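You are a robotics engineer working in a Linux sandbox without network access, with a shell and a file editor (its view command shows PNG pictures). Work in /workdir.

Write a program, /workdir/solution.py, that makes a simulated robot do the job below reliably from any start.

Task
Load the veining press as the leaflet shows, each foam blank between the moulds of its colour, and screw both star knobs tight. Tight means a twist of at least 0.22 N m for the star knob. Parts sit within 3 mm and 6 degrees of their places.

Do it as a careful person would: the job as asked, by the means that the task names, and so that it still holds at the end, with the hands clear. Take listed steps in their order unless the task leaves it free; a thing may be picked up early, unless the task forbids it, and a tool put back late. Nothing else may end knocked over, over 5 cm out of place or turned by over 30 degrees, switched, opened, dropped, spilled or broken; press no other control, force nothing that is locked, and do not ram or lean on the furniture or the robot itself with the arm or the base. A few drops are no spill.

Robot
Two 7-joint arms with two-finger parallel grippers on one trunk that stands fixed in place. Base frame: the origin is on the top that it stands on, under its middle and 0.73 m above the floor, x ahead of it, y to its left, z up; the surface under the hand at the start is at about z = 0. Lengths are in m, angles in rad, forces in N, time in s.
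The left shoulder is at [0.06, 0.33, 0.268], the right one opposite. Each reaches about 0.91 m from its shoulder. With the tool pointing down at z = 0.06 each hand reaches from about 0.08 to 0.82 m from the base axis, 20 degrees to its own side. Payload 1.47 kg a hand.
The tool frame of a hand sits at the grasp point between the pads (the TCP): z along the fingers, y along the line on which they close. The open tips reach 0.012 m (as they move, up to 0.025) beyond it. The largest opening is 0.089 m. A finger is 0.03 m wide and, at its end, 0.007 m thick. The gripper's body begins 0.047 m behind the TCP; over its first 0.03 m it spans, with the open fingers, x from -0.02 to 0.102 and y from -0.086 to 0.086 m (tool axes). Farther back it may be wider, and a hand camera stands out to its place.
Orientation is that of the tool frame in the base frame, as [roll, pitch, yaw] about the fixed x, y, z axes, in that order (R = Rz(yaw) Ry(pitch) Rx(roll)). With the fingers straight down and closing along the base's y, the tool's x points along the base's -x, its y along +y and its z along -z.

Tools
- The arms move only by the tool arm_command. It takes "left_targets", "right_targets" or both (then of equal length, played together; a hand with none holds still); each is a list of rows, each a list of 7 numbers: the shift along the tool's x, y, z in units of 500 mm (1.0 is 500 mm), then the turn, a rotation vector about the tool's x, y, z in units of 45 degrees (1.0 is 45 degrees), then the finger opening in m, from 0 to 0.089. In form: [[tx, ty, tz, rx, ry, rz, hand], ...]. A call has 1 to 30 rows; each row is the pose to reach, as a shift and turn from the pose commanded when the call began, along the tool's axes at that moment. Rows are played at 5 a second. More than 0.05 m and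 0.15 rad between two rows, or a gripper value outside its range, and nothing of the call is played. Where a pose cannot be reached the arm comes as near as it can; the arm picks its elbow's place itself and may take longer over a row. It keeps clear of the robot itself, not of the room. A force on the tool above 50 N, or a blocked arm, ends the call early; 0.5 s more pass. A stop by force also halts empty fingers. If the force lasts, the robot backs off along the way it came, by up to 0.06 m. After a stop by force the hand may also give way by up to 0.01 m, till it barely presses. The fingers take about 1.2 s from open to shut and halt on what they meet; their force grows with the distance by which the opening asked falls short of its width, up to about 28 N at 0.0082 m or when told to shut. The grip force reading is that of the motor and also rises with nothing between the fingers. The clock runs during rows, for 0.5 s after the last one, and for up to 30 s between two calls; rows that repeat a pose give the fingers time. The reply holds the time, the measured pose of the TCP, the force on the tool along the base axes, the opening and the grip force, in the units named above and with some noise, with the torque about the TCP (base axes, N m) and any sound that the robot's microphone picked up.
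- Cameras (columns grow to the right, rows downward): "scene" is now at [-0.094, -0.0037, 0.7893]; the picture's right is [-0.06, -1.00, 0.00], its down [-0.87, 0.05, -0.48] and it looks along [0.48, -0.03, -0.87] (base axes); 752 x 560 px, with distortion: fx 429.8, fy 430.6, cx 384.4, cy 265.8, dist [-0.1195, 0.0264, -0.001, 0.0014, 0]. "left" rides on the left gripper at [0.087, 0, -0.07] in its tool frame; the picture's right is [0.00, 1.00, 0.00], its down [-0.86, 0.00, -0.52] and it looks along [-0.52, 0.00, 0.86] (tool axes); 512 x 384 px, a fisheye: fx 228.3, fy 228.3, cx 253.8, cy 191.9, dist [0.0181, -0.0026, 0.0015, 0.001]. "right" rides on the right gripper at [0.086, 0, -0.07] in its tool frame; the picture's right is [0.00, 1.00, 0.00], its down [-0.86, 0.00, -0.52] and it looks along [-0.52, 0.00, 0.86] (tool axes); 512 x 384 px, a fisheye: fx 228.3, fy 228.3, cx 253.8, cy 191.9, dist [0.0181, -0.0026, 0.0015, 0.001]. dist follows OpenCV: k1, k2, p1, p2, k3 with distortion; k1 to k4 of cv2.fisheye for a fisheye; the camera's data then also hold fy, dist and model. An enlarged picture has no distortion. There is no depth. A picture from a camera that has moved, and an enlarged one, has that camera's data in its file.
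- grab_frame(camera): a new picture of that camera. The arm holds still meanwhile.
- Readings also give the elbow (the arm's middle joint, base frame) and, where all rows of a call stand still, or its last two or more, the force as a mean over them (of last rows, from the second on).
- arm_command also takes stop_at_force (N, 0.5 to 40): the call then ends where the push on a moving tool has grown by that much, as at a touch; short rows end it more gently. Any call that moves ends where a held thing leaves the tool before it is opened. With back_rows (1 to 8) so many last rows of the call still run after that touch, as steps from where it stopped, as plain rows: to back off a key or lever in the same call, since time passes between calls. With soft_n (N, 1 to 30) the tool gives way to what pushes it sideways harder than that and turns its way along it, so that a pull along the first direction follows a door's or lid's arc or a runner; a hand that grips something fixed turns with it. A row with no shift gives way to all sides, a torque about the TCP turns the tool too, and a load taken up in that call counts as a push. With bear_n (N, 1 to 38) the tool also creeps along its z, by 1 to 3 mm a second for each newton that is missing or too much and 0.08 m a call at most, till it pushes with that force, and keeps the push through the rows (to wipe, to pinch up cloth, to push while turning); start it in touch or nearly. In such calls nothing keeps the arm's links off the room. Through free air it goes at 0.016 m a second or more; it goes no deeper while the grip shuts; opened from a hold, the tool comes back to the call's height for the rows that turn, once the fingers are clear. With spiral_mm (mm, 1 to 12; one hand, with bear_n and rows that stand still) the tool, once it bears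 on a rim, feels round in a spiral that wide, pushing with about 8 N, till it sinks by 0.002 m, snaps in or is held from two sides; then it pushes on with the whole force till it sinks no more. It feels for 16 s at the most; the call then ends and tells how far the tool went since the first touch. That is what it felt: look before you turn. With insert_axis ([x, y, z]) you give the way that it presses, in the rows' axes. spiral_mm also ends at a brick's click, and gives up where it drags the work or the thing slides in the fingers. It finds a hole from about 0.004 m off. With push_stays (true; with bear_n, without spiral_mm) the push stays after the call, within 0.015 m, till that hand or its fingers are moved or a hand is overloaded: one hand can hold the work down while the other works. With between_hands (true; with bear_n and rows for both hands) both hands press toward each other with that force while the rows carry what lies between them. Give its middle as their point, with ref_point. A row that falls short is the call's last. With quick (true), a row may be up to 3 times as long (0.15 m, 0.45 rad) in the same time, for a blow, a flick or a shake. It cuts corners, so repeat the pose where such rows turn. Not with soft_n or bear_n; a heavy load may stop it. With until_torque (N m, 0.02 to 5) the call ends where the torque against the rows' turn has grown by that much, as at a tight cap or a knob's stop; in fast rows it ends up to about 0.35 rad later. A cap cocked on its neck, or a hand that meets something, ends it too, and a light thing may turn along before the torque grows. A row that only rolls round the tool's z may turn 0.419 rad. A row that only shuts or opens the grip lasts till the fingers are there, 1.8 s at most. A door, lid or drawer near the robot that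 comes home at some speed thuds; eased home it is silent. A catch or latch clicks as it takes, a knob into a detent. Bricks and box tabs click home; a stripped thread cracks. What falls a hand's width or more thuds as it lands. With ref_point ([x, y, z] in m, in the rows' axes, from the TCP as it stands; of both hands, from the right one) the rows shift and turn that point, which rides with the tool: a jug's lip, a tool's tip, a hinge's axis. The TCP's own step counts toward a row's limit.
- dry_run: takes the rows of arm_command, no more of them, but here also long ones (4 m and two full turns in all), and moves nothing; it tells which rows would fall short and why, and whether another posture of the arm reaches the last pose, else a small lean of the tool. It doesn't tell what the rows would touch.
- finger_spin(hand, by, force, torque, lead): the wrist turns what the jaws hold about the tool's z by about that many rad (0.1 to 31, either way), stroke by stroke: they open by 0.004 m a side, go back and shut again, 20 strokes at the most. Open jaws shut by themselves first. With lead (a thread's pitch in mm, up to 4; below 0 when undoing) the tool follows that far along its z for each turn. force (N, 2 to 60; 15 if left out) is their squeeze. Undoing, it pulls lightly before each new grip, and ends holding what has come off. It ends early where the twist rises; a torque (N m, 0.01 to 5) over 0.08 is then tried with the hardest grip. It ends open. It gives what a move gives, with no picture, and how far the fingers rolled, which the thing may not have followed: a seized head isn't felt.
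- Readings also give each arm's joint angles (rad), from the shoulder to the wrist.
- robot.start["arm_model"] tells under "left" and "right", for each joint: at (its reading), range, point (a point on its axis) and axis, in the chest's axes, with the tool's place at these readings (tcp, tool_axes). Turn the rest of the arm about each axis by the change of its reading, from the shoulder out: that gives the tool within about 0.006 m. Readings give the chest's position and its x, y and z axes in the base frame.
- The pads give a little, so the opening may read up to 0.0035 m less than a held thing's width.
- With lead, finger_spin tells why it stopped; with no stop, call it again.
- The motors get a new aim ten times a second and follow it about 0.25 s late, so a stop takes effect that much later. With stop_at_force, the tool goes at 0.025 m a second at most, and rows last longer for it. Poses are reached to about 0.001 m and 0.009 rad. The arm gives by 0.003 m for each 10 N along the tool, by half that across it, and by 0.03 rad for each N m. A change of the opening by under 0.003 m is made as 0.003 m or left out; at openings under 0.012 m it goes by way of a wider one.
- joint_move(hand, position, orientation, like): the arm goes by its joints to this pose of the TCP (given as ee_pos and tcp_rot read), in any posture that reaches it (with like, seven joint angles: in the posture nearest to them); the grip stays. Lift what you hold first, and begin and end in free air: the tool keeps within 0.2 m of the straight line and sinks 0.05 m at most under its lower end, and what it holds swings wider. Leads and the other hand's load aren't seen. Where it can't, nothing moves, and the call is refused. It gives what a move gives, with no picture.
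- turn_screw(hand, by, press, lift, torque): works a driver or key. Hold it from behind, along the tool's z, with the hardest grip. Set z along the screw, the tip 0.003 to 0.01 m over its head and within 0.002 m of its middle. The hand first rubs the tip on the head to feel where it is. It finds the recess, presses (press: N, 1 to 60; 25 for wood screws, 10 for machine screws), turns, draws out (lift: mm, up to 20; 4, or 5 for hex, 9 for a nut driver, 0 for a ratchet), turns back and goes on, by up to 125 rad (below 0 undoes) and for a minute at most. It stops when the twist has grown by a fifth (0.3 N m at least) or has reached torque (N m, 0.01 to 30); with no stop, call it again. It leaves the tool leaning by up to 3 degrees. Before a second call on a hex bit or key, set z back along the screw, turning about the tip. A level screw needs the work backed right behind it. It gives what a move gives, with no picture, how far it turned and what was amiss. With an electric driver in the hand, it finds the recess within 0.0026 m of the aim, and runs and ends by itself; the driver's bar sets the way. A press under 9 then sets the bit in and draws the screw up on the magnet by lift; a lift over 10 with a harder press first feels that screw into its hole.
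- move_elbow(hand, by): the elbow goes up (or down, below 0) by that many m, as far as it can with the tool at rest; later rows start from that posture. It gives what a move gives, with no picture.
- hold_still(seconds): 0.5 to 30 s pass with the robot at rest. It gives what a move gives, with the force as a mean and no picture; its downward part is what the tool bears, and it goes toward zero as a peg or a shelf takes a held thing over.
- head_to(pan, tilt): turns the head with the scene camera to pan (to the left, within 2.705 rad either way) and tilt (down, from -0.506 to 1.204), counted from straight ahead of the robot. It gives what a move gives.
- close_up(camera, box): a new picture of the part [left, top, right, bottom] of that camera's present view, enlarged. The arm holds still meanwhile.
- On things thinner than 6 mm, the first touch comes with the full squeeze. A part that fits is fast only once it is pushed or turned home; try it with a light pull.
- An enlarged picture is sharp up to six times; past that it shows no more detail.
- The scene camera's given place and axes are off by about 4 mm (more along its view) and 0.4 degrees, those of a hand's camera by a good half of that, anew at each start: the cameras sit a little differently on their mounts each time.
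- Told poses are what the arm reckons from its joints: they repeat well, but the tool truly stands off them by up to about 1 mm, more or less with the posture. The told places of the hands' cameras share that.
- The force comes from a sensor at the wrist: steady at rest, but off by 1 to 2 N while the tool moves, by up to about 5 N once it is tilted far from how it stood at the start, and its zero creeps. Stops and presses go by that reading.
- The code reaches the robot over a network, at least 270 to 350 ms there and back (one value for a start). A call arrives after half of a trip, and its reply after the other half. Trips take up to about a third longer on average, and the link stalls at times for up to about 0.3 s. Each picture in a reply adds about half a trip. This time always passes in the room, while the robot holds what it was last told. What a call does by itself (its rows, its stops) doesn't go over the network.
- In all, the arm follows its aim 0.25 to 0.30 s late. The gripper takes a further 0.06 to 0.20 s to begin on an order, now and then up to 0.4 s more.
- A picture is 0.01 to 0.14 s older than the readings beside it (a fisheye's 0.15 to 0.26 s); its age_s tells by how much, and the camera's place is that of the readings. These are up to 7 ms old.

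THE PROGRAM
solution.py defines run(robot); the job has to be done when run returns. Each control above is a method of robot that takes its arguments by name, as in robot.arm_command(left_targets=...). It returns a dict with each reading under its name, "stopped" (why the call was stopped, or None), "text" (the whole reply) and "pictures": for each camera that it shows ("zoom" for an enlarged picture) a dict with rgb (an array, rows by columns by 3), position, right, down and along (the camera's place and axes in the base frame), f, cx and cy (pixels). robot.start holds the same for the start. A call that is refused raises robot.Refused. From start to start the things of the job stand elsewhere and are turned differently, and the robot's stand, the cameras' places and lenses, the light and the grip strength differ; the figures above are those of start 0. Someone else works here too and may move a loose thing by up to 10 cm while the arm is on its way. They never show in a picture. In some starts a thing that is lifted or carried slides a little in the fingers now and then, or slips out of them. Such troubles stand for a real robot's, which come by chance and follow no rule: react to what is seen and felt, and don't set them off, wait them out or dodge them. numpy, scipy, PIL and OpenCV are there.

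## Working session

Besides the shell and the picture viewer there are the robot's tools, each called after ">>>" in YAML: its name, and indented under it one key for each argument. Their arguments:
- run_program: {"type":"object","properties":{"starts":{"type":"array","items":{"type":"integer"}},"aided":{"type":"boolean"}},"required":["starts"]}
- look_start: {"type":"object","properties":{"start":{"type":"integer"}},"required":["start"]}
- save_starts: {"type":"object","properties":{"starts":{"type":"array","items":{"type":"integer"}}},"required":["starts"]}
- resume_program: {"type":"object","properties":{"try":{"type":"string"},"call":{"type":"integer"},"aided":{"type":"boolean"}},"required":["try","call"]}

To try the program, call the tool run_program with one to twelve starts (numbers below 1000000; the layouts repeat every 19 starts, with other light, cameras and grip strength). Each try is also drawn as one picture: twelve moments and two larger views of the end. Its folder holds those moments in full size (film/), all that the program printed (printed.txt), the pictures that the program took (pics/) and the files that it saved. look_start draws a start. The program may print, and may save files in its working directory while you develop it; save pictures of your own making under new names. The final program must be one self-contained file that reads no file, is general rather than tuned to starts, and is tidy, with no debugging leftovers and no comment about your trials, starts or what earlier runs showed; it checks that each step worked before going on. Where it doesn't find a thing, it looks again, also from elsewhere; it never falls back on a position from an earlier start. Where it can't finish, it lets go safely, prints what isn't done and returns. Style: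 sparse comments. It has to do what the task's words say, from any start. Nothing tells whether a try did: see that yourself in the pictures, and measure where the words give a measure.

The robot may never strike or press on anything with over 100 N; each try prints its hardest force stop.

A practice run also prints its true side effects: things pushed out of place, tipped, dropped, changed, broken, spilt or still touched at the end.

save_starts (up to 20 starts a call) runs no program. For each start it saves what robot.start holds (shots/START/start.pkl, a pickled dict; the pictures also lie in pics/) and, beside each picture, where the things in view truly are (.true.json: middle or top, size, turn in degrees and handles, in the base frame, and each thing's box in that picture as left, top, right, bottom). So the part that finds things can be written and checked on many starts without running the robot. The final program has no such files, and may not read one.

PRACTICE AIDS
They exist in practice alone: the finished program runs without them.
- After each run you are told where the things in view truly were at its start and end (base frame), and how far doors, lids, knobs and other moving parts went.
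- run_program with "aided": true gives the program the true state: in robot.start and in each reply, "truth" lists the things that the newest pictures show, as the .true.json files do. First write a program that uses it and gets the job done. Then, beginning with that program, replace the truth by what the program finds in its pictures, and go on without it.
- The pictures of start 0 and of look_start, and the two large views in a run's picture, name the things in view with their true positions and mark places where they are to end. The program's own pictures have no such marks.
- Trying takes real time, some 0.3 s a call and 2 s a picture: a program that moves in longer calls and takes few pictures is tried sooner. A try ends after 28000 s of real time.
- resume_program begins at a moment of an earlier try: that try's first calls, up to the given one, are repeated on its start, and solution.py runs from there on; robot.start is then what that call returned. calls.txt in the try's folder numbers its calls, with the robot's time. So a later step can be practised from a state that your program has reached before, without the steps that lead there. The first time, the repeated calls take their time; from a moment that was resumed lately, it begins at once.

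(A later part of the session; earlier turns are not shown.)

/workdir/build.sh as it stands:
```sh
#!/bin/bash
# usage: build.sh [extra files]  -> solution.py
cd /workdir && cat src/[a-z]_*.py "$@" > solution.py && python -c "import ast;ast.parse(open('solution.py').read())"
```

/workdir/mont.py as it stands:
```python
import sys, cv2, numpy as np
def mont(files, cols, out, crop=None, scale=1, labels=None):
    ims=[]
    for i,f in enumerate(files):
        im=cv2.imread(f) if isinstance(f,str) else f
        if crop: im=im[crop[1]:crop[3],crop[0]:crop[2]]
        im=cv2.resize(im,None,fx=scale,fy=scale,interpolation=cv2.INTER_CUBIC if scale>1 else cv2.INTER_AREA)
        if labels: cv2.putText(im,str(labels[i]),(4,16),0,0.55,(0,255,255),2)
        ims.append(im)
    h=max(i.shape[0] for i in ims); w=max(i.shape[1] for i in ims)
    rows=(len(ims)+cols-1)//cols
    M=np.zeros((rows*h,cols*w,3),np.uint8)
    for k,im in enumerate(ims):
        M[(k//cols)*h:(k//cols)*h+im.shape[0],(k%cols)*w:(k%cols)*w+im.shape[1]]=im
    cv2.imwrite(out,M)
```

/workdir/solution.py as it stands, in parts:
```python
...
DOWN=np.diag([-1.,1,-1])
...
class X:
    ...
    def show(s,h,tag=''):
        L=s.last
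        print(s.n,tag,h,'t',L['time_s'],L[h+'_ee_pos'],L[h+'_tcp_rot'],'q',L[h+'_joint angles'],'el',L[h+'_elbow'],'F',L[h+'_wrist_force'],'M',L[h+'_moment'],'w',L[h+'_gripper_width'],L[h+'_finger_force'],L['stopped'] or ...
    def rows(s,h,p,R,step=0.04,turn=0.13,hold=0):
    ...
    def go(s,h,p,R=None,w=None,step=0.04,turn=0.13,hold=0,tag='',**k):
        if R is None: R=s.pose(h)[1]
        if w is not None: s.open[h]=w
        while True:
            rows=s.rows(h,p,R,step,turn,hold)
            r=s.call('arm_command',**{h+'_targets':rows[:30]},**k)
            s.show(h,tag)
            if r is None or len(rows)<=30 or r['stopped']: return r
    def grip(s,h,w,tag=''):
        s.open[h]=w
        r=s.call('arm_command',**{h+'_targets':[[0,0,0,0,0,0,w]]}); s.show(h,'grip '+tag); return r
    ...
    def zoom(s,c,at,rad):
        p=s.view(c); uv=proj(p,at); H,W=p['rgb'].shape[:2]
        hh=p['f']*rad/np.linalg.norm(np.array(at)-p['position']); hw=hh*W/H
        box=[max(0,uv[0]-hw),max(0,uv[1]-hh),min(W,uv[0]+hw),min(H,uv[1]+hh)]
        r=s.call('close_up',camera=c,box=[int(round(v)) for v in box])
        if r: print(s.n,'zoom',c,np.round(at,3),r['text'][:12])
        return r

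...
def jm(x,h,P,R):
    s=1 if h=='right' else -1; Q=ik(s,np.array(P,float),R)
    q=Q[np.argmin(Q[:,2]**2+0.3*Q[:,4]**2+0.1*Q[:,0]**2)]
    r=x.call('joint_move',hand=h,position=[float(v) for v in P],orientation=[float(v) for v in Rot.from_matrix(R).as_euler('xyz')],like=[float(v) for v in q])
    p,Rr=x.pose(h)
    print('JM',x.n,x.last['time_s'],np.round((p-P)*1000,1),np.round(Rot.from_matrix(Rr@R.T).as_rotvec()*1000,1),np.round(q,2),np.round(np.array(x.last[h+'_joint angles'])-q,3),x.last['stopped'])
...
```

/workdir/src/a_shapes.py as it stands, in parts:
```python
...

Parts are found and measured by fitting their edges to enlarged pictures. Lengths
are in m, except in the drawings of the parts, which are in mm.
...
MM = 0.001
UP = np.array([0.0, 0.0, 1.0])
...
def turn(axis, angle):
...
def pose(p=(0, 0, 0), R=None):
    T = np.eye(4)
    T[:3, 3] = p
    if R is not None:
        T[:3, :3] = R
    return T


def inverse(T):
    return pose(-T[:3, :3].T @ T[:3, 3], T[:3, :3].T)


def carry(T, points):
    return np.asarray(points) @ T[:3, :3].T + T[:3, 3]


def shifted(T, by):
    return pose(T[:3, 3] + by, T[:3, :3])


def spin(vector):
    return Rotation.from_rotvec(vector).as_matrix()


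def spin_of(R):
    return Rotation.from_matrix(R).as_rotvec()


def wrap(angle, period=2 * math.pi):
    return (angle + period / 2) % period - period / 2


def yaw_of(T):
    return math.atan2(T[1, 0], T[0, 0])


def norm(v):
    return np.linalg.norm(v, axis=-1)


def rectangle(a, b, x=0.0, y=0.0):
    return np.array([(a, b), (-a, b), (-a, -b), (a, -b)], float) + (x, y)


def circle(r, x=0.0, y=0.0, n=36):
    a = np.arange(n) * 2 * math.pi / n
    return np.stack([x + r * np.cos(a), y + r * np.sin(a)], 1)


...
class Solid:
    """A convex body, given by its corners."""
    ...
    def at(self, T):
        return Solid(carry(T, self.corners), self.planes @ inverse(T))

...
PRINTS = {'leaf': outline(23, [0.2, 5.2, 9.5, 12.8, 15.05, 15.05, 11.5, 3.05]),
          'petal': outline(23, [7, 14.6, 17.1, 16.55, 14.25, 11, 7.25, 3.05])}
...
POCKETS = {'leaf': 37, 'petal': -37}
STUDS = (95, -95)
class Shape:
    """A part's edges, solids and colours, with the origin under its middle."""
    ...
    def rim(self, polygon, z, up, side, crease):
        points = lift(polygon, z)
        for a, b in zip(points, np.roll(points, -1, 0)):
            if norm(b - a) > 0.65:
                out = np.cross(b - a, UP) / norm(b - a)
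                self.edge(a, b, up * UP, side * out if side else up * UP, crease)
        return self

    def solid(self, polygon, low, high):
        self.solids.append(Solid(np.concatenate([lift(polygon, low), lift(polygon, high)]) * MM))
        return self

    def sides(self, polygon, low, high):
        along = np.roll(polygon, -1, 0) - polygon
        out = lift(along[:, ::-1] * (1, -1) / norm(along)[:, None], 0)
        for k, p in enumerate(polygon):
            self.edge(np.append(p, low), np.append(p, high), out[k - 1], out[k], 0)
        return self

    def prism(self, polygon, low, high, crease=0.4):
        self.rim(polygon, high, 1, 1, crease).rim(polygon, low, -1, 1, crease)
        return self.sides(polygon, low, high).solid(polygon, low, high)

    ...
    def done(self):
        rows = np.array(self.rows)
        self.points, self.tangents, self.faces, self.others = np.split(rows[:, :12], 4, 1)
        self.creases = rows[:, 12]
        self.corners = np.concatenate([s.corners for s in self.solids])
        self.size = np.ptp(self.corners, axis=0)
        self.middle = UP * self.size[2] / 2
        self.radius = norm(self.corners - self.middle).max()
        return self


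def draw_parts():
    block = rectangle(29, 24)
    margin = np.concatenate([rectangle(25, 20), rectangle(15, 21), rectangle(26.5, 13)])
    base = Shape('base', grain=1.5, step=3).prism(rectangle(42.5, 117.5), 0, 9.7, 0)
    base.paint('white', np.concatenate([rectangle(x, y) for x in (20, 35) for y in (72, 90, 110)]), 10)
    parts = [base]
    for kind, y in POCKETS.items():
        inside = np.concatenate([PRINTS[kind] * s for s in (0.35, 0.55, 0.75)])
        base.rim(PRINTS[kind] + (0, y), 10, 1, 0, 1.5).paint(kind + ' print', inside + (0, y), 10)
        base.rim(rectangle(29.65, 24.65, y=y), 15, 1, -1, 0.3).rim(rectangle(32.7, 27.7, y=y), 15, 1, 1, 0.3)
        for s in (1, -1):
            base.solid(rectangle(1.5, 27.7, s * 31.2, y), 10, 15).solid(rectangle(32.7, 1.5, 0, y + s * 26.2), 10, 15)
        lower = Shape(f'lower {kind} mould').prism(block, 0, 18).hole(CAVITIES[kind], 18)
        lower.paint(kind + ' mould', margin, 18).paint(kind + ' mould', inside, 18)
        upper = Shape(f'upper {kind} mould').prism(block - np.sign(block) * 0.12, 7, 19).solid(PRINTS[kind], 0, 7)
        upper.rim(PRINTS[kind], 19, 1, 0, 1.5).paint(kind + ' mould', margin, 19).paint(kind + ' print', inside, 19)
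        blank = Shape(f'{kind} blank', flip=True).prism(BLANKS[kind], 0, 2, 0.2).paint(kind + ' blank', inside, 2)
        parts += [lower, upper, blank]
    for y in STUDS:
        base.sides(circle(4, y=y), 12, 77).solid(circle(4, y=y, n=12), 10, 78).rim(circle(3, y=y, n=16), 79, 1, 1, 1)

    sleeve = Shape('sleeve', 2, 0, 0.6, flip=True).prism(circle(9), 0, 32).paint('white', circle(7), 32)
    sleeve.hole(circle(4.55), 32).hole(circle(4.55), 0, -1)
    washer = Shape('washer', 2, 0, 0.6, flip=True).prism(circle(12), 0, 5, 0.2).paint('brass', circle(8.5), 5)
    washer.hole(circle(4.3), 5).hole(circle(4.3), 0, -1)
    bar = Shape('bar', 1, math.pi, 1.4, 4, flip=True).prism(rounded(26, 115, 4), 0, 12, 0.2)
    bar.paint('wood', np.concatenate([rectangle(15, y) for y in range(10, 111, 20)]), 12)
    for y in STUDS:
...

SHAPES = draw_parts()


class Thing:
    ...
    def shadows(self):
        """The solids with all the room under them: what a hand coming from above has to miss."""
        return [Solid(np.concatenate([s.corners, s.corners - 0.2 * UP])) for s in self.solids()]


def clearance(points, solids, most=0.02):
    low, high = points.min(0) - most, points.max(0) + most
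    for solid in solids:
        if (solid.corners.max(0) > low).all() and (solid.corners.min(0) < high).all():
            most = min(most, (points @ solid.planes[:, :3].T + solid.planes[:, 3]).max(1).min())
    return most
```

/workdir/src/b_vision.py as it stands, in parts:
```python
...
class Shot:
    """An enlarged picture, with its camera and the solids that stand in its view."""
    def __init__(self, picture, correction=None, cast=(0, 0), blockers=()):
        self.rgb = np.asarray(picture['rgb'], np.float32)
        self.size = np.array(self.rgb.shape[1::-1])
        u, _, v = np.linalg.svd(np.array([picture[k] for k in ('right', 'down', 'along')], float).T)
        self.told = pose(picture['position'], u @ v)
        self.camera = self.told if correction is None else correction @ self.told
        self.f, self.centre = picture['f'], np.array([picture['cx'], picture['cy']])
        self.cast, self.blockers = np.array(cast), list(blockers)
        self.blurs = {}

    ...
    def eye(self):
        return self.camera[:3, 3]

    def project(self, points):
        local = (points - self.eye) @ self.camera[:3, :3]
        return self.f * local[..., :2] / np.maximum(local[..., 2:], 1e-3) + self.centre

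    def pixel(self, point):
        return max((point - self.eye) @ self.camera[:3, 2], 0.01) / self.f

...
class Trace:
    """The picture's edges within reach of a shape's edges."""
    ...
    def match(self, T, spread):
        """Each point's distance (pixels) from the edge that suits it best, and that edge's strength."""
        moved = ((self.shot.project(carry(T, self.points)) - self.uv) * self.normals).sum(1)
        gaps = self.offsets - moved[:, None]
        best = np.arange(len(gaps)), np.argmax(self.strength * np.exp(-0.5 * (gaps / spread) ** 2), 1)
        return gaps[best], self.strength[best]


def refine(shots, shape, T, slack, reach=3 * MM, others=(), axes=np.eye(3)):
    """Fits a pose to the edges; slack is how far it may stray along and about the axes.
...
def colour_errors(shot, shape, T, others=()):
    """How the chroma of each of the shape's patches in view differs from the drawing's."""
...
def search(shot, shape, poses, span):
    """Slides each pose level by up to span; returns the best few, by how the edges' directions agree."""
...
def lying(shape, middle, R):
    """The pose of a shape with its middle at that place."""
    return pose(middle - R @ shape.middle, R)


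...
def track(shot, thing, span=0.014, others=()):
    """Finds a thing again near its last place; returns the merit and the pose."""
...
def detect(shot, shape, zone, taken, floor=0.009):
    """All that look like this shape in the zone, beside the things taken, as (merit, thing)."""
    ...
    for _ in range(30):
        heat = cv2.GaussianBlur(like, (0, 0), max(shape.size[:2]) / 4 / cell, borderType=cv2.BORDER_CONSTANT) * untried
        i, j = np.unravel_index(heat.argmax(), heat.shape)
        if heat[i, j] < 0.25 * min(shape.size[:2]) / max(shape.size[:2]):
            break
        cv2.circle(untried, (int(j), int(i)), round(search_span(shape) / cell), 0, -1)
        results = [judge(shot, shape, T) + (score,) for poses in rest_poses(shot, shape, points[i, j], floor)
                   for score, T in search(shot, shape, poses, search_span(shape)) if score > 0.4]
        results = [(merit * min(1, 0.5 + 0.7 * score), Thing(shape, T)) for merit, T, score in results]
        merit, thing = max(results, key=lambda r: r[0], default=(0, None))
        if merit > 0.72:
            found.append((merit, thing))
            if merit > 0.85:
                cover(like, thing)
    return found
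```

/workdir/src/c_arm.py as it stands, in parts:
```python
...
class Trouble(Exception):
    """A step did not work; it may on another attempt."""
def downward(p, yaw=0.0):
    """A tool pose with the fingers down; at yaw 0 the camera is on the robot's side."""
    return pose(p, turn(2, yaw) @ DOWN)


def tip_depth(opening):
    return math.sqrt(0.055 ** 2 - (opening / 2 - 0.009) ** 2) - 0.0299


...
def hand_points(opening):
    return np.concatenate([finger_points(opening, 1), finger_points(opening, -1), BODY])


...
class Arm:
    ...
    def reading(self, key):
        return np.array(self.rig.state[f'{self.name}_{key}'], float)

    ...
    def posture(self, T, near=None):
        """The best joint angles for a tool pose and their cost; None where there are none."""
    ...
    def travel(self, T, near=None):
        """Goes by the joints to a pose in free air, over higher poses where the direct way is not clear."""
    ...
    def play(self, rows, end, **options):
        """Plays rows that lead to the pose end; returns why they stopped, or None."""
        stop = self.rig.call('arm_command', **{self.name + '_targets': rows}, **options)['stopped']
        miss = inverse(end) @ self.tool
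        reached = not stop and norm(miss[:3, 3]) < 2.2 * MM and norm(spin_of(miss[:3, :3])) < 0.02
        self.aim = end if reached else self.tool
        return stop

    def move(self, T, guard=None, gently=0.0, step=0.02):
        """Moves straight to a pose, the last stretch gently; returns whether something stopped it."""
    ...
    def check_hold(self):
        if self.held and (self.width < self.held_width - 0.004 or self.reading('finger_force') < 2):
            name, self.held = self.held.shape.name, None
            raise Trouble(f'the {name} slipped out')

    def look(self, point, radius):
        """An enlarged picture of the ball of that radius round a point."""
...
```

View /workdir/m1.png

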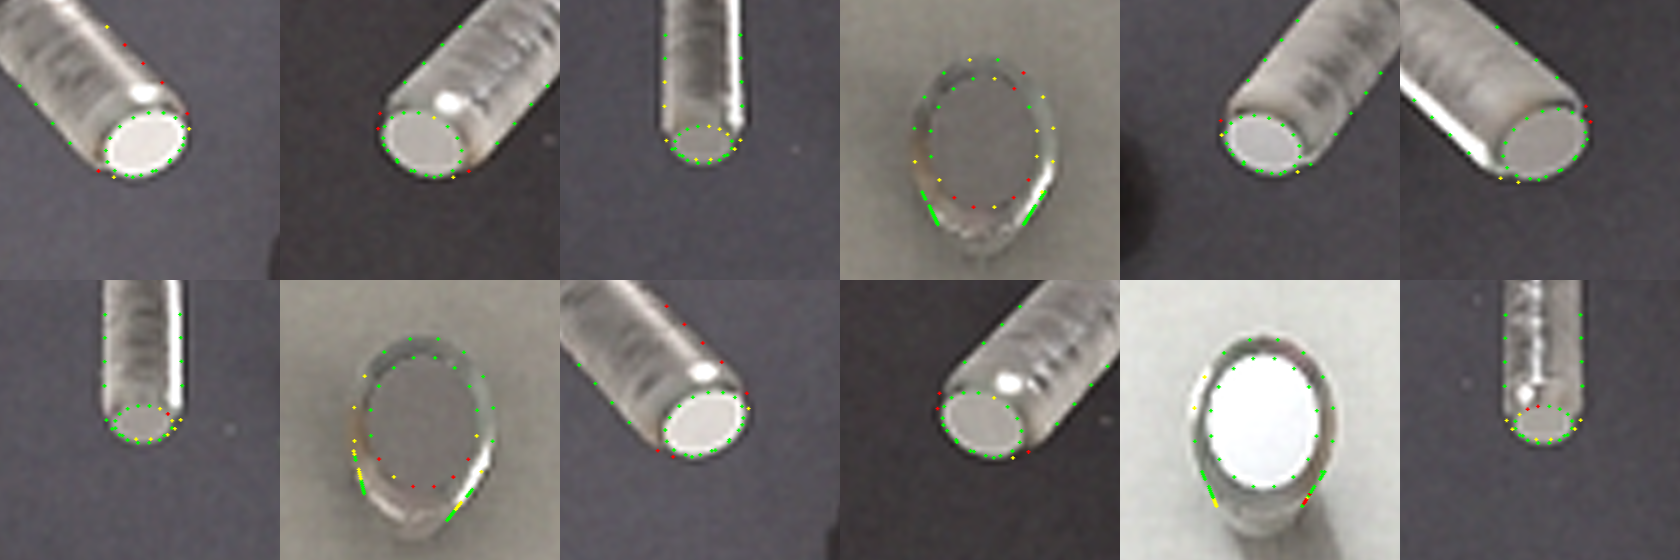

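```bash
cd /workdir && python - <<'E'
s=open('src/a_shapes.py').read()
s=s.replace("prism(rectangle(42.5, 117.5), 0, 9.7, 0)","prism(rectangle(42.45, 117.5), 0.65, 9.1, 0)")
s=s.replace("base.rim(rectangle(29.65, 24.65, y=y), 15, 1, -1, 0.3).rim(rectangle(32.7, 27.7, y=y), 15, 1, 1, 0.3)","base.rim(rectangle(29.68, 24.68, y=y), 14.85, 1, -1, 0.3).rim(rectangle(32.75, 27.75, y=y), 14.85, 1, 1, 0)")
s=s.replace(".prism(block, 0, 18)",".prism(block, 0.65, 18)")
s=s.replace(".prism(block - np.sign(block) * 0.12, 7, 19).solid(PRINTS[kind], 0, 7)",".prism(block, 6.3, 18.3, 0).solid(PRINTS[kind], 0, 7)")
s=s.replace("base.sides(circle(4, y=y), 12, 77).solid(circle(4, y=y, n=12), 10, 78).rim(circle(3, y=y, n=16), 79, 1, 1, 1)",
"base.sides(circle(4, y=y), 12, 75).solid(circle(4, y=y, n=12), 10, 77).rim(circle(3, y=y, n=16), 77.1, 1, 0, 1)")
s=s.replace('''        self.size = np.ptp(self.corners, axis=0)
''','''        self.size = np.append(np.ptp(self.corners[:, :2], axis=0), self.corners[:, 2].max())
''')
s=s.replace('''SHAPES = draw_parts()
''','''def draw_holders():
    """The stands, pegs and rests that are fixed on the board."""
    holders = Shape('holders')
    for x in (-85, 15):
        holders.prism(rectangle(17, 8.5, x, 190), 6, 16).prism(circle(8, x, -255, 8), 6, 14)
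        holders.prism(circle(3.5, x, -255, 8), 14, 19).prism(circle(4, x, -190, 8), 6, 18)
    for y in (70, -70):
        holders.prism(rectangle(30, 6, 105, y), 6, 16)
    return holders.done()


SHAPES, HOLDERS = draw_parts(), draw_holders()
''')
open('src/a_shapes.py','w').write(s)
s=open('src/b_vision.py').read()
s=s.replace("min(1, 0.5 + 0.7 * score)","min(1, 0.65 + 0.55 * score)")
open('src/b_vision.py','w').write(s)
E
cat > src/d_rig.py <<'E'

# ---------------------------------------------------------------- what is where

PARTS = ['lower leaf mould', 'lower petal mould', 'upper leaf mould', 'upper petal mould', 'bar', 'knob', 'washer',
         'leaf blank', 'petal blank', 'sleeve']
BOARD_TOP = 0.006
LEAFLET = Solid([(x, y, z) for y in (-0.3, 0.3) for x, z in ((0.165, 0), (0.315, 0.27), (0.38, 0.27), (0.38, 0))])


def level(T):
    return pose(T[:3, 3], turn(2, yaw_of(T)))


def righted(shape, T):
    """The same pose, taken the right way up where the part has no top or bottom."""
    if shape.flip and T[2, 2] < -0.01:
        return lying(shape, carry(T, shape.middle), T[:3, :3] @ turn(0, math.pi))
    return T


class Rig:
    """The robot and what it knows of the table."""

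    def __init__(self, robot):
        self.robot, self.state = robot, dict(robot.start)
        self.casts = {name: np.zeros(2) for name in ('scene', 'left', 'right')}
        self.scene_correction = np.eye(4)
        self.arms = {name: Arm(self, name) for name in ('left', 'right')}
        self.board = self.base = None
        self.loose, self.seated = [], {}

    def call(self, name, **arguments):
        try:
            reply = getattr(self.robot, name)(**arguments)
        except self.robot.Refused as refusal:
            raise Trouble(f'{name} was refused: {refusal}')
        self.state.update(reply)
        return reply

    def close_up(self, camera, lens, uv, half):
        size = np.array(lens['rgb'].shape[1::-1])
        half = half * min(1, (size / 2 / half).min())
        uv = np.clip(uv, half, size - half)
        box = np.concatenate([uv - half, uv + half]).round().astype(int).tolist()
        return self.call('close_up', camera=camera, box=box)['pictures']['zoom']

    def scene(self, point, radius):
        lens = self.robot.start['pictures']['scene']
        view = Shot(lens)
        ray = (view.project(np.asarray(point)) - view.centre) / view.f
        uv = view.centre + view.f * ray * (1 + lens['dist'][0] * min(ray @ ray, 1))
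        half = radius / view.pixel(np.asarray(point)) * np.array([1, view.size[1] / view.size[0]])
        return Shot(self.close_up('scene', lens, uv, half), self.scene_correction, self.casts['scene'])

    @property
    def walls(self):
        """The room that the arms may use; a narrow one until the board is found."""
        x, y = self.board.T[:2, 3] if self.board else (0.32, 0.1)
        return np.array([-1, y - 0.595, 0]), np.array([x + 0.36, 1.2, 2])

    @property
    def zone(self):
        x, y = self.board.T[:2, 3]
        return np.array([0.09, y - 0.58]), np.array([x + 0.185, y + 0.54])

    def in_press(self):
        return [Thing(t.shape, self.base.T @ t.T) for t in self.seated.values()]

    def things(self):
        return ([self.base] if self.base else []) + self.in_press() + self.loose

    def obstacles(self, but=None):
        if not self.board:
            return []
        things = [t for t in self.things() if t is not but] + [Thing(HOLDERS, self.board.T)]
        return [s for t in things for s in t.shadows()] + [LEAFLET.at(self.board.T)]

    def blockers(self, but=None):
        return [s for t in self.things() if t is not but for s in t.solids()]

    def floor(self, point):
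        """The height of the table, board, holder or base plate under a point."""
        solids = self.board.solids() + Thing(HOLDERS, self.board.T).solids() + self.base.solids()[:1]
        tops = [s.corners[:, 2].max() for s in solids]
        return max([0.0] + [top for s, top in zip(solids, tops) if top < point[2] + 0.003
                            and (s.planes @ (point[0], point[1], top - 0.001, 1)).max() < 0])

    def park(self, arm):
        y = self.board.T[1, 3] if self.board else 0.1
        place = np.array([0.37, y - arm.side * 0.42, 0.3])
        if norm(arm.tool[:3, 3] - place) > 0.03:
            arm.travel(downward(place, math.pi - arm.side * 0.3))

    def missing(self, name):
        held = [arm.held for arm in self.arms.values() if arm.held]
        return SHAPES[name].count - sum(t.shape.name == name for t in self.loose + held + list(self.seated.values()))

    def gather(self, shots, names=PARTS, floor=0.009):
        """Adds the parts that are missing from the list and show in these pictures."""
        for name in names:
            shape = SHAPES[name]
            if self.missing(name) > 0:
                taken = [t for t in self.things() if t is not self.base or floor < 0.012]
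                found = [f for shot in shots for f in detect(shot, shape, self.zone, taken, floor)]
                for _, thing in sorted(found, key=lambda f: -f[0]):
                    twin = any(norm(t.middle - thing.middle)[()] < 0.016 for t in self.loose if t.shape is shape)
                    if self.missing(name) > 0 and not twin:
                        self.loose.append(Thing(shape, righted(shape, thing.T)))

    def find_board(self):
        shape = SHAPES['board']
        for radius in (0.62, 0.8, 0.55):
            shot = self.scene((0.35, 0, 0), radius)
            guesses = [pose((0.35, 0, 0), turn(2, a)) for a in np.arange(-8, 9) * 0.04]
            fits = [refine([shot], shape, T, [0.05, 0.05, 1e-4, 1e-4, 1e-4, 0.1], 0.016)
                    for _, T in search(shot, shape, guesses, 0.22)]
            T, found, _ = max(fits, key=lambda f: f[1])
            if found > 0.4:
                self.board = Thing(shape, level(T))
                self.casts['scene'] = self.casts['scene'] + colour_errors(shot, shape, T)[0]
                return
        raise Trouble('the board is not in sight')

    def overview(self):
        """Pictures of the whole table from the head, with the arms out of the way."""
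        for arm in self.arms.values():
            self.park(arm)
        if not self.board:
            self.find_board()
        return [self.scene(carry(self.board.T, (-0.055, y, 0)), 0.27) for y in (0, 0.31, -0.33)]

    def find_base(self, shots):
        found = [f for shot in shots for f in detect(shot, SHAPES['base'], self.zone, [], BOARD_TOP)]
        if not found:
            raise Trouble('the press base is not in sight')
        T = max(found, key=lambda f: f[0])[1].T
        self.base = Thing(SHAPES['base'], pose((*T[:2, 3], BOARD_TOP), turn(2, yaw_of(T))))

    def view_from(self, arm, point, height, yaws=np.arange(12) * math.pi / 6):
        """Brings the hand's camera over a point."""
        self.park(arm.other)
        poses = [downward((*point[:2], height), yaw) @ pose((-0.3 * height + 0.03, 0, 0)) for yaw in yaws]
        costs = [arm.posture(T, None)[1] + 0.3 * norm(spin_of(T[:3, :3] @ arm.tool[:3, :3].T)) for T in poses]
        arm.travel(poses[int(np.argmin(costs))])

    def hunt(self, names, floor=0.009):
        """Looks for missing parts with the hands' cameras, place by place, until all are found."""
        places = [(-0.1, 0.34), (-0.1, -0.36), (0.06, 0.34), (0.06, -0.36), (-0.13, 0.11), (-0.13, -0.13),
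                  (0.07, 0.11), (0.07, -0.13)]
        lost = [name for name in names if self.missing(name) > 0]
        side = 1 if lost and ('mould' in lost[0] or 'blank' in lost[0]) else -1
        for x, y in sorted(places, key=lambda p: (abs(p[1]) < 0.2, p[1] * side < 0)):
            if not any(self.missing(name) > 0 for name in names):
                return
            point = carry(self.board.T, (x, y, 0))
            arm = self.arms['left' if y > 0 else 'right']
            try:
                self.view_from(arm, point, 0.22)
            except Trouble:
                continue
            self.gather([arm.look(point, 0.17)], names, floor)

    def calibrate(self, arm):
        """Finds how the hand's camera truly sits, from views of the base."""
        shape, views = SHAPES['base'], []
        self.park(arm.other)
        for x, y, z, yaw in ((0.0, 0.0, 0.16, 0.8), (0.0, -0.03, 0.135, 1.57), (-0.035, 0.0, 0.135, 3.14),
                             (0.0, 0.03, 0.135, 4.6), (-0.07, 0.02, 0.2, 3.14)):
            try:
                arm.travel(downward(carry(self.base.T, (x, y * arm.side, z)), yaw * arm.side))
            except Trouble:
                continue
            shot = arm.look(self.base.middle - 0.02 * UP, 0.135)
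            merit, T = track(shot, self.base, 0.025)
            if not merit:
                raise Trouble('the press base has moved')
            self.base.T = pose((*T[:2, 3], BOARD_TOP), turn(2, yaw_of(T)))
            self.casts[arm.name] = self.casts[arm.name] + 0.6 * colour_errors(shot, shape, T)[0]
            trace = Trace(shot, shape, T, 0.7 * MM)
            gaps, strength = trace.match(T, 1.0)
            views.append((arm.tool, trace, trace.uv + trace.normals * gaps[:, None], np.sqrt(trace.weight * strength)))
        if len(views) < 3:
            raise Trouble('too few views of the press base')

        def errors(x):
            base, out = self.base.T @ pose((*x[6:8], 0), turn(2, x[8])), [x[:3] / 0.003, x[3:6] / 0.003]
            for tool, trace, seen, weight in views:
                trace.shot.camera = tool @ mounted(x) @ inverse(tool) @ trace.shot.told
                out.append(((trace.shot.project(carry(base, trace.points)) - seen) * trace.normals).sum(1) * weight)
            return np.concatenate(out)

        def mounted(x):
            return arm.mount @ pose(x[:3], spin(x[3:6])) @ inverse(arm.mount)

        fit = least_squares(errors, np.zeros(9), loss='soft_l1', x_scale=MM)
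        if np.median(abs(fit.fun)) > 1.2 or norm(fit.x[:3]) > 0.012:
            raise Trouble('the views of the press base disagree')
        arm.correction = mounted(fit.x)
        self.base.T = self.base.T @ pose((*fit.x[6:8], 0), turn(2, fit.x[8]))
        return fit

    def survey(self):
        self.board = self.base = None
        self.loose, self.scene_correction = [], np.eye(4)
        shots = self.overview()
        self.find_base(shots[:1])
        self.gather(shots)
        seen = self.base.T.copy()
        for name in ('right', 'left'):
            self.calibrate(self.arms[name])
        shift = self.base.T[:3, 3] - seen[:3, 3]
        if norm(shift) < 0.02:
            self.scene_correction = pose(shift)
            for thing in self.loose + [self.board]:
                thing.T = shifted(thing.T, shift)
        self.hunt(PARTS)

    def recover(self, name):
        """Searches for a part that is not where it was, from the head and then from the hands."""
        shots = self.overview()
        for floor in (0.007, 0.03):
            self.gather(shots, [name], floor)
        for floor in (0.007, 0.03):
            self.hunt([name], floor)

    def settle(self, shots, thing):
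        """Sets a part that lies flat exactly on what is under it."""
        shape, T = thing.shape, thing.T
        floor = self.floor(T[:3, 3])
        if T[2, 2] > math.cos(0.07 if shape.radius < 0.1 else 0.015) and abs(T[2, 3] - floor) < 0.004:
            ground = shots[0].ground(shots[0].project(thing.middle), floor + shape.middle[2])
            flat = lying(shape, ground, turn(2, yaw_of(T)))
            thing.T = refine(shots, shape, flat, [0.003, 0.003, 1e-4, 1e-4, 1e-4, 0.05], 1.5 * MM)[0]

    def inspect(self, arm, target):
        """Measures a part and its neighbours from close by; returns whether it is still there."""
        shape = target.shape
        wide = arm.look(target.middle, max(0.115, shape.radius + 0.03))
        gone = []
        for thing in self.loose:
            near = norm(thing.middle - target.middle) < 0.07 + shape.radius + thing.shape.radius
            if near and Trace(wide, thing.shape, thing.T, MM, self.blockers(thing)).share > 0.7:
                merit, T = track(wide, thing, others=self.blockers(thing))
                if merit:
                    thing.T = T
                else:
                    gone.append(thing)
        self.loose = [t for t in self.loose if t not in gone]
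        self.gather([wide], [name for name in PARTS if name in {t.shape.name for t in gone}])
        self.loose += [t for t in gone if t is not target and self.missing(t.shape.name) > 0]
        if target in gone:
            return False
        close = wide if shape.radius > 0.1 else arm.look(target.middle, shape.radius + 0.012)
        merit, T = track(close, target, 0.008, self.blockers(target))
        if not merit:
            self.loose.remove(target)
            return False
        target.T = righted(shape, T)
        self.settle([close], target)
        return True

    def measure_base(self, arm, point=None, radius=0.055):
        """Measures the base past what lies on it and what the hand holds; returns the pictures."""
        shots = [arm.look(self.base.middle - 0.02 * UP, 0.135)]
        if point is not None:
            shots.append(arm.look(point, radius))
        shape, others = self.base.shape, [s for t in self.in_press() + self.loose for s in t.solids()]
        if arm.held:
            for shot in shots:
                shot.blockers += Thing(arm.held.shape, arm.tool @ arm.held.T).solids()
        slack = [0.004, 0.004, 0.001, 0.002, 0.002, 0.04]
        for wider in (False, True):
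            guesses = [self.base.T]
            if wider:
                turned = [self.base.T @ pose(R=turn(2, a)) for a in np.arange(-5, 6) * 0.04]
                guesses = [T for _, T in search(shots[0], shape, turned, 0.03)]
            for T in guesses:
                T, found, share = refine(shots, shape, T, slack, 3 * MM, others)
                if found > 0.7 and share > 0.12:
                    self.base.T = level(T)
                    return shots
        raise Moved('the press base is not where it was')


class Moved(Trouble):
    pass

E
cat > src/e_task.py <<'E'

# ---------------------------------------------------------------- the job

STUD_TOP = 0.079
HOVER = 0.112


class Seat:
    """A place in the press: its pose on the base, and the height at which a part enters it."""

    def __init__(self, name, y, z, mouth, on=None):
        self.name, self.shape, self.on = name, SHAPES[name], on
        self.T, self.mouth = pose((0, y * MM, z * MM)), mouth * MM
        self.on_stud = self.mouth >= STUD_TOP - MM


def leaflet():
    lower = {kind: Seat(f'lower {kind} mould', y, 10, 15) for kind, y in POCKETS.items()}
    return [list(lower.values()),
            [Seat(f'{kind} blank', y, 21, 28, lower[kind]) for kind, y in POCKETS.items()],
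            [Seat(f'upper {kind} mould', y, 22.5, 28, lower[kind]) for kind, y in POCKETS.items()],
            [Seat('sleeve', y, 10, 79) for y in STUDS], [Seat('bar', 0, 42, 79)],
            [Seat('washer', y, 54, 79) for y in STUDS], [Seat('knob', y, 68.5, 79) for y in STUDS]]


class Grasp:
    """The tool's pose on a part, the part's width there, and what speaks against it."""

    def __init__(self, tips, yaw, width, cost=0.0, pitch=0.0, R=np.eye(3)):
        self.width, self.cost = width * MM, cost
        self.T = pose(np.array(tips) * MM, R @ turn(2, yaw) @ DOWN @ turn(1, pitch)) @ pose((0, 0, -tip_depth(self.width)))


def grasps(shape):
    quarter, name = math.pi / 2, shape.name
    if 'mould' in name:
        low = 7.5 if 'lower' in name else 9
        return [Grasp((a * (k % 2 == 0), a * (k % 2), low + up), k * quarter, 58 if k % 2 else 48, abs(a) / 8 + up / 3)
                for k in range(4) for a in (0, 9, -9) for up in (0, 3.5)]
    if 'blank' in name:
        x, width = (-6.4, 29) if 'leaf' in name else (7.5, 33)
        return [Grasp((x, 0, -1.8), k * math.pi, width) for k in range(2)]
    if name == 'bar':
        return [Grasp((0, y, 2.5), k * quarter, 52, abs(y) / 20) for k in (1, 3) for y in (0, 15, -15, 30, -30, 45, -45)]
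    if name == 'knob':
        return [Grasp((0, 0, 7), k * math.pi / 3 + quarter, 34.5) for k in range(6)]
    low, width = (14, 18) if name == 'sleeve' else (0.3, 24)
    return [Grasp((0, 0, low), k * math.pi / 6, width) for k in range(12)]


def variants(shape, T):
    """The poses in which a part looks the same."""
    period = shape.period or math.pi / 6
    return [T @ pose(R=turn(2, k * period)) for k in range(round(2 * math.pi / period))]


def nearest_variant(shape, T, like):
    yaw = yaw_of(inverse(T) @ like)
    return T @ pose(R=turn(2, yaw - wrap(yaw, shape.period) if shape.period else yaw))


class Plan:
    def __init__(self, cost, arm, thing, grasp, opening, joints, goal):
        self.cost, self.arm, self.thing, self.grasp = cost, arm, thing, grasp
        self.opening, self.joints, self.goal = opening, joints, goal


class Job:
    def __init__(self, robot):
        self.rig = Rig(robot)
        self.failed = []

    def seat_pose(self, seat):
        """Where the part is to lie, in the base's frame."""
        if seat.on:
            return self.rig.seated[seat.on].T @ inverse(seat.on.T) @ seat.T
        return seat.T

    def rate(self, arm, T, opening, solids):
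        """The cost of bringing the hand down to a pose, and the posture for it."""
        gap = clearance(carry(T, hand_points(opening)), solids, 0.008)
        if gap < 0.0008:
            return np.inf, None
        joints, cost = arm.posture(T)
        return cost + 3 * (1 - gap / 0.008) ** 2, joints

    def plan(self, thing, goals, arms):
        """The best way for one of the arms to take a thing and to lay it in one of the goal poses."""
        solids, best, known = self.rig.obstacles(thing), None, {}
        for arm, grasp in itertools.product(arms, grasps(thing.shape)):
            T = thing.T @ grasp.T
            cost, joints, opening = min(
                ((c + extra, q, grasp.width + play) for play, extra in ((0.014, 0), (0.009, 0.5), (0.005, 1.5))
                 for c, q in [self.rate(arm, T, grasp.width + play, solids)]), key=lambda r: r[0])
            cost += grasp.cost + 4 * max(0.0, arm.side * (T[1, 3] - self.rig.base.T[1, 3]) + 0.05)
            cost += sum(3 for a, t, F in self.failed if a is arm and t is thing.shape and np.allclose(F, grasp.T))
            for goal in goals if cost < (best.cost if best else np.inf) else ():
                G = goal @ grasp.T
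                key = arm.name, tuple(G.round(3).ravel())
                if key not in known:
                    known[key] = self.rate(arm, G, grasp.width + 0.006, solids)[0]
                if cost + known[key] < (best.cost if best else np.inf):
                    best = Plan(cost + known[key], arm, thing, grasp, opening, joints, goal)
        return best

    def above(self, arm, T, height=HOVER):
        """The pose over T at which the hand and its load are that high."""
        points = hand_points(arm.opening)[::5]
        if arm.held:
            points = np.concatenate([points, carry(arm.held.T, arm.held.shape.corners)])
        return shifted(T, (height - carry(T, points)[:, 2].min()) * UP)

    def rise(self, arm, height=HOVER):
        T = self.above(arm, arm.aim, height)
        if T[2, 3] > arm.aim[2, 3] + 0.002:
            arm.move(T, step=0.016)

    def pick(self, plan, goals):
        """Takes the thing after a close look; returns the plan as it stands after that look."""
        rig, arm, thing, shape = self.rig, plan.arm, plan.thing, plan.thing.shape
        rig.park(arm.other)
        for _ in range(3):
            arm.travel(self.above(arm, thing.T @ plan.grasp.T), plan.joints)
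            if abs(arm.opening - plan.opening) > 0.002:
                arm.grip(plan.opening)
            if not rig.inspect(arm, thing):
                raise Trouble(f'the {shape.name} is not where it was')
            plan = self.plan(thing, goals, [arm])
            if not plan:
                raise Trouble(f'there is no room to take the {shape.name}')
            T = thing.T @ plan.grasp.T
            if norm(spin_of(T[:3, :3] @ arm.aim[:3, :3].T)) < 0.35 and norm((T - arm.aim)[:2, 3]) < 0.03:
                break
        else:
            arm.travel(self.above(arm, T), plan.joints)
        if abs(arm.opening - plan.opening) > 0.002:
            arm.grip(plan.opening)
        self.failed.append((arm, shape, plan.grasp.T))
        arm.move(self.above(arm, T, HOVER - 0.015))
        tips = carry(T, (0, 0, tip_depth(plan.grasp.width)))
        floor = BOARD_TOP if rig.floor(tips + 0.003 * UP) > 0 else 0.0
        if tips[2] < floor + 0.0015:
            arm.move(shifted(T, (floor - tips[2] - 0.003) * UP), guard=4, gently=0.008)
            arm.move(shifted(arm.aim, 0.0011 * UP))
        elif arm.move(T, guard=5, gently=0.004) and arm.tool[2, 3] > T[2, 3] + 0.003:
            raise Trouble(f'the fingers met something over the {shape.name}')
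        arm.grip(plan.grasp.width - (0.0045 if 'blank' in shape.name else 0.012))
        if abs(arm.width - plan.grasp.width) > 0.003 or arm.reading('finger_force') < 3:
            arm.grip(plan.opening)
            raise Trouble(f'the fingers missed the {shape.name}')
        rig.loose.remove(thing)
        arm.held, arm.held_width = Thing(shape, inverse(arm.tool) @ thing.T), arm.width
        self.rise(arm)
        self.failed.pop()
        return plan

    def measure_hold(self, arm):
        """Measures how the part lies in the fingers."""
        held, tool = arm.held, arm.tool
        shape, before = held.shape, tool @ held.T
        if shape.radius > 0.1:
            shots = [arm.look(carry(before, (0, y * MM, 0.012)), 0.045) for y in STUDS]
        else:
            shots = [arm.look(carry(before, shape.middle), shape.radius + 0.01)]
        axes, best = tool[:3, :3], (0, None)
        for x, z, pitch in sorted(itertools.product((0, -0.005, 0.005), (0, 0.004, 0.008), (0, -0.2, 0.2)), key=np.count_nonzero):
            guess = tool @ pose((x, 0, z + 0.02), turn(1, pitch)) @ pose((0, 0, -0.02)) @ held.T
            T, found, share = refine(shots, shape, guess, [0.004, 0.0015, 0.004, 0.01, 0.12, 0.03], 3 * MM, axes=axes)
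            best = max(best, (found * (share > 0.1), T), key=lambda b: b[0])
            if best[0] > 0.85:
                break
        found, T = best
        if found < 0.55:
            raise Trouble(f'the {shape.name} does not show in the fingers')
        tilt = np.cross(T[:3, 2], before[:3, 2])
        if norm(tilt) < 0.04 and shape.radius < 0.1:
            guess = lying(shape, carry(T, shape.middle), spin(tilt) @ T[:3, :3])
            T = refine(shots, shape, guess, [0.004, 0.0015, 0.002, 0.002, 0.004, 0.03], 1.5 * MM, axes=axes)[0]
        held.T = inverse(tool) @ T
        return found

    def aim_at(self, arm, seat):
        """The tool pose that puts the held part on its seat."""
        goal = nearest_variant(seat.shape, self.rig.base.T @ self.seat_pose(seat), arm.tool @ arm.held.T)
        return goal @ inverse(arm.held.T)

    def measure_mould(self, seat, shots):
        """Measures the lower mould that a blank or an upper mould goes into."""
        rig, mould = self.rig, self.rig.seated[seat.on]
        T, found, share = refine(shots, mould.shape, rig.base.T @ mould.T, [0.002, 0.002, 3e-4, 0.002, 0.002, 0.03],
                                 2 * MM, rig.base.solids())
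        if found > 0.75 and share > 0.5:
            mould.T = level(inverse(rig.base.T) @ T)

    def insert(self, arm, seat, goal):
        """Lowers the held part on to its seat and lets go."""
        rig, shape = self.rig, seat.shape
        aside = np.array([-0.06 if seat.name == 'bar' else 0, 0, 0])
        T = goal @ inverse(arm.held.T)
        arm.travel(shifted(self.above(arm, T), aside), arm.posture(T)[0])
        depth = seat.mouth - self.seat_pose(seat)[2, 3]
        mouth = rig.base.T[:3, 3] * 0
        for attempt in range(6):
            self.measure_hold(arm)
            mouth = carry(rig.base.T, seat.T[:3, 3] * (1, 1, 0) + seat.mouth * UP)
            shots = rig.measure_base(arm, mouth - 0.02 * UP * seat.on_stud if seat.name != 'bar' else None)
            if seat.on:
                self.measure_mould(seat, shots[1:])
            T = self.aim_at(arm, seat)
            if attempt == 0 and not seat.on_stud:
                arm.move(shifted(T, (arm.aim[2, 3] - T[2, 3]) * UP))
                arm.move(shifted(T, (depth + 0.018) * UP), guard=6)
                continue
            arm.move(shifted(T, (arm.aim[2, 3] - T[2, 3]) * UP))
            if 'blank' in seat.name:
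                arm.move(self.above(arm, T, mouth[2] + 0.0012), guard=4, gently=0.004)
                break
            arm.move(shifted(T, (depth - 0.006) * UP if seat.on_stud else -0.0015 * UP), guard=4, gently=0.011)
            if seat.on_stud and arm.tool[2, 3] - T[2, 3] < depth - 0.0045:
                arm.move(shifted(T, -(0.004 if seat.name == 'knob' else 0.001) * UP), guard=5, gently=0.006)
                break
            if not seat.on_stud and arm.tool[2, 3] - T[2, 3] < 0.002:
                break
            if attempt >= 2:
                arm.play([arm.row(arm.aim)] * 3, arm.aim, bear_n=8, spiral_mm=3)
                arm.aim = arm.tool
                arm.check_hold()
                if arm.tool[2, 3] - T[2, 3] < (depth - 0.0045 if seat.on_stud else 0.002):
                    break
            arm.move(shifted(arm.aim, (T[2, 3] + depth + 0.022 - arm.aim[2, 3]) * UP))
            if seat.name == 'bar':
                arm.move(shifted(arm.aim, aside))
        else:
            raise Trouble(f'the {seat.name} does not go in')
        self.release(arm)

    def release(self, arm):
        thing = Thing(arm.held.shape, arm.tool @ arm.held.T)
        arm.held = None
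        arm.grip(arm.held_width + 0.007)
        self.rise(arm)
        return thing

    def check_seat(self, arm, seat):
        """Looks whether the seat holds its part as it should, and enters it in the list if so."""
        rig, shape = self.rig, seat.shape
        rig.seated[seat] = Thing(shape, self.seat_pose(seat))
        try:
            middle = carry(rig.base.T @ self.seat_pose(seat), shape.middle)
            shots = rig.measure_base(arm, middle if shape.radius < 0.1 else None, shape.radius + 0.015)
        finally:
            del rig.seated[seat]
        want = rig.base.T @ self.seat_pose(seat)
        others = [s for s in rig.blockers() if not seat.on or s.corners[:, 2].max() > want[2, 3] + 0.012]
        guesses = [want @ pose(R=turn(2, a)) for a in (np.arange(6) * math.pi / 18 if seat.name == 'knob' else [0])]
        T, found, _ = max((refine(shots[-1:], shape, G, [0.003, 0.003, 0.004, 0.05, 0.05, 0.1], 3 * MM, others)
                           for G in guesses), key=lambda r: r[1])
        error = inverse(want) @ T
        colours = colour_errors(shots[-1], shape, T)
        there = found > 0.6 and len(colours) and norm(colours).max() < 0.35
        turned = abs(yaw_of(error)) > 0.08 and shape.period > 1.1
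        good = there and norm(error[:2, 3]) < 0.0025 and abs(error[2, 3]) < 0.003 and error[2, 2] > 0.997 and not turned
        if good:
            rig.seated[seat] = Thing(shape, level(inverse(rig.base.T) @ T))
        return good, found, error

    def fill(self, seat):
        rig = self.rig
        if not any(t.shape is seat.shape for t in rig.loose):
            rig.recover(seat.name)
        goals = variants(seat.shape, rig.base.T @ self.seat_pose(seat))
        if 'blank' in seat.name:
            goals = [shifted(G, 0.01 * UP) for G in goals]
        plans = [self.plan(t, goals, rig.arms.values()) for t in rig.loose if t.shape is seat.shape]
        plans = [p for p in plans if p]
        if not plans:
            raise Trouble(f'the {seat.name} is not to be had')
        plan = self.pick(min(plans, key=lambda p: p.cost), goals)
        self.insert(plan.arm, seat, plan.goal)
        if not self.check_seat(plan.arm, seat)[0]:
            raise Trouble(f'the {seat.name} does not sit right')

    def work(self):
        self.rig.survey()
        for step in leaflet():
            for seat in step:
                for attempt in range(3):
                    try:
                        self.fill(seat)
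                        break
                    except Trouble as trouble:
                        print(f'{seat.name}: {trouble}')
                        for arm in self.rig.arms.values():
                            if arm.held:
                                raise
                            self.rise(arm)
                else:
                    raise Trouble(f'the {seat.name} is not in place')


def run(robot):
    try:
        Job(robot).work()
    except Trouble as trouble:
        print('Not done:', trouble)
E
cat > devlog.py <<'E'


# ---- development logging
import pickle, time, traceback, functools, base64
np.set_printoptions(precision=2, suppress=True, linewidth=200)
LOG = open('dev.txt', 'w')
REC = []
NOW = [0, 0.0]
def dlog(*a):
    print(f'{NOW[0]:4d} {NOW[1]:6.1f}', *a, file=LOG, flush=True)
def dsc(T): return f'{T[:3,3]*1000} r{spin_of(T[:3,:3])*1000}'
def wrapm(cls, name, after):
    f = getattr(cls, name)
    @functools.wraps(f)
    def g(self, *a, **k):
        r = f(self, *a, **k)
        try: after(self, r, *a, **k)
        except Exception as e: dlog('logerr', name, repr(e))
        return r
    setattr(cls, name, g)
class Recorder:
    def __init__(s, robot): s.robot = robot; s.start = robot.start; s.Refused = robot.Refused
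    def __getattr__(s, name):
        def f(**k):
            NOW[0] += 1
            try: r = getattr(s.robot, name)(**k)
            except s.Refused as e:
                REC.append((name, k, str(e))); dlog('REFUSED', name, e); raise
            NOW[1] = r.get('time_s', NOW[1])
            REC.append((name, k, {**r, 'pictures': {c: {a: b for a, b in p.items() if a != 'rgb'} for c, p in r.get('pictures', {}).items()}}))
            if name != 'close_up':
                for h in ('left', 'right'):
                    if k.get('hand') == h or h + '_targets' in k:
                        o = {a: b for a, b in k.items() if a not in ('hand', 'position', 'orientation', 'like') and 'targets' not in a}
                        dlog('  .', name[:5], h[0], len(k.get(h + '_targets', [])) or '', o or '', np.array(r[h + '_ee_pos']) * 1000, 'q', np.array(r[h + '_joint angles']), 'F', r[h + '_wrist_force'], 'Mz', r[h + '_moment'][2], 'w', r[h + '_gripper_width'], r[h + '_finger_force'], (r['stopped'] or '')[:110])
            return r
        return f
wrapm(Rig, 'gather', lambda s, r, *a, **k: dlog('gather', a[1:] if len(a) > 1 and len(a[1]) < 5 else '', 'missing', [n for n in PARTS if s.missing(n) > 0]))
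wrapm(Rig, 'survey', lambda s, r: [dlog('thing', t.shape.name, dsc(t.T)) for t in [s.board] + s.things()] + [dlog('casts', s.casts, 'scene', s.scene_correction[:3, 3] * 1000)])
wrapm(Rig, 'calibrate', lambda s, r, arm: dlog('calib', arm.name, r.x * 1000, 'med', np.median(abs(r.fun)).round(2), dsc(s.base.T)))
wrapm(Rig, 'inspect', lambda s, r, arm, t: dlog('inspect', t.shape.name, r, dsc(t.T)))
wrapm(Rig, 'measure_base', lambda s, r, *a, **k: dlog('base', dsc(s.base.T)))
wrapm(Job, 'pick', lambda s, p, *a, **k: dlog('picked', p.thing.shape.name, p.arm.name, 'cost', round(p.cost, 2), 'open', round(p.opening, 4), 'hold', dsc(p.arm.held.T)))
wrapm(Job, 'measure_hold', lambda s, r, arm: dlog('hold', round(r, 2), dsc(inverse(pose(R=DOWN)) @ arm.held.T)))
wrapm(Job, 'check_seat', lambda s, r, arm, seat, *a: dlog('SEAT', seat.name, *( (r[0], round(r[1], 2), dsc(r[2])) if isinstance(r, tuple) else (r,))))
wrapm(Arm, 'move', lambda s, r, T, **k: dlog('    miss', (s.tool[:3, 3] - T[:3, 3]) * 1000, spin_of(s.tool[:3, :3] @ T[:3, :3].T) * 1000))
_print = print
_run = run
def run(robot):
    global print
    def print(*a, **k):
        if 'file' not in k: dlog('PRINT', *a)
        _print(*a, **k)
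    t0 = time.process_time()
    try: _run(Recorder(robot))
    except Exception:
        print(traceback.format_exc()[-1500:])
    finally:
        pickle.dump((robot.start, REC), open('rec.pkl', 'wb'))
        _print('calls', NOW[0], 'time', NOW[1], 'cpu', round(time.process_time() - t0))
E
./build.sh devlog.py && wc -l solution.py && cat > t4.py <<'E'
from tv import *
import pickle
class Ref(Exception): pass
class Fake:
    Refused=Ref
    def __init__(s,i): s.start=pickle.load(open(f'shots/{i}/start.pkl','rb'))
    def joint_move(s,hand,position,like,orientation):
        return {hand+'_ee_pos':position,hand+'_tcp_rot':orientation,hand+'_joint angles':like,'stopped':None}
def truth(rig,i):
    for t in json.load(open(f'shots/{i}/pics/000_scene.true.json'))['things']:
        n={'stop sleeve':'sleeve','thick washer':'washer','press bar':'bar','star knob':'knob','press base':'base','press project board':'board'}.get(t['name'],t['name'])
        if n not in SHAPES: continue
        th=Thing(SHAPES[n],pose((*t['centre'][:2],t['centre'][2]-t['size'][2]/2 if n!='board' else 0),turn(2,math.radians(t['yaw']+90))))
        if n=='base': rig.base=th
        elif n=='board': rig.board=th
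        else: rig.loose.append(th)
if __name__=='__main__':
  for i in map(int,sys.argv[1:]):
    job=Job(Fake(i)); rig=job.rig; t0=time.time(); out=[]
    for a in rig.arms.values(): rig.park(a)
    truth(rig,i)
    for a in rig.arms.values(): rig.park(a)
    for step in leaflet():
        for seat in step:
            goals=variants(seat.shape,rig.base.T@job.seat_pose(seat))
            if 'blank' in seat.name: goals=[shifted(G,.01*UP) for G in goals]
            ps=[p for p in [job.plan(t,goals,rig.arms.values()) for t in rig.loose if t.shape is seat.shape] if p]
            rig.seated[seat]=Thing(seat.shape,seat.T)
            if not ps:
                out.append(seat.name+' NONE'); continue
            p=min(ps,key=lambda p:p.cost); rig.loose.remove(p.thing)
            out.append(f'{p.arm.name[0]}{p.cost:.1f}')
    print(i,' '.join(out),round(time.time()-t0))
E
python t4.py 1 0
```

```text
1467 solution.py
1 l2.3 l0.8 l2.3 l1.9 r1.8 l0.5 r0.2 l1.9 l0.7 washer NONE washer NONE r0.0 r1.5 6
0 l1.9 l0.8 l4.5 l1.9 l1.6 l0.5 l0.1 l0.1 r1.1 washer NONE washer NONE r0.0 l1.7 7
```

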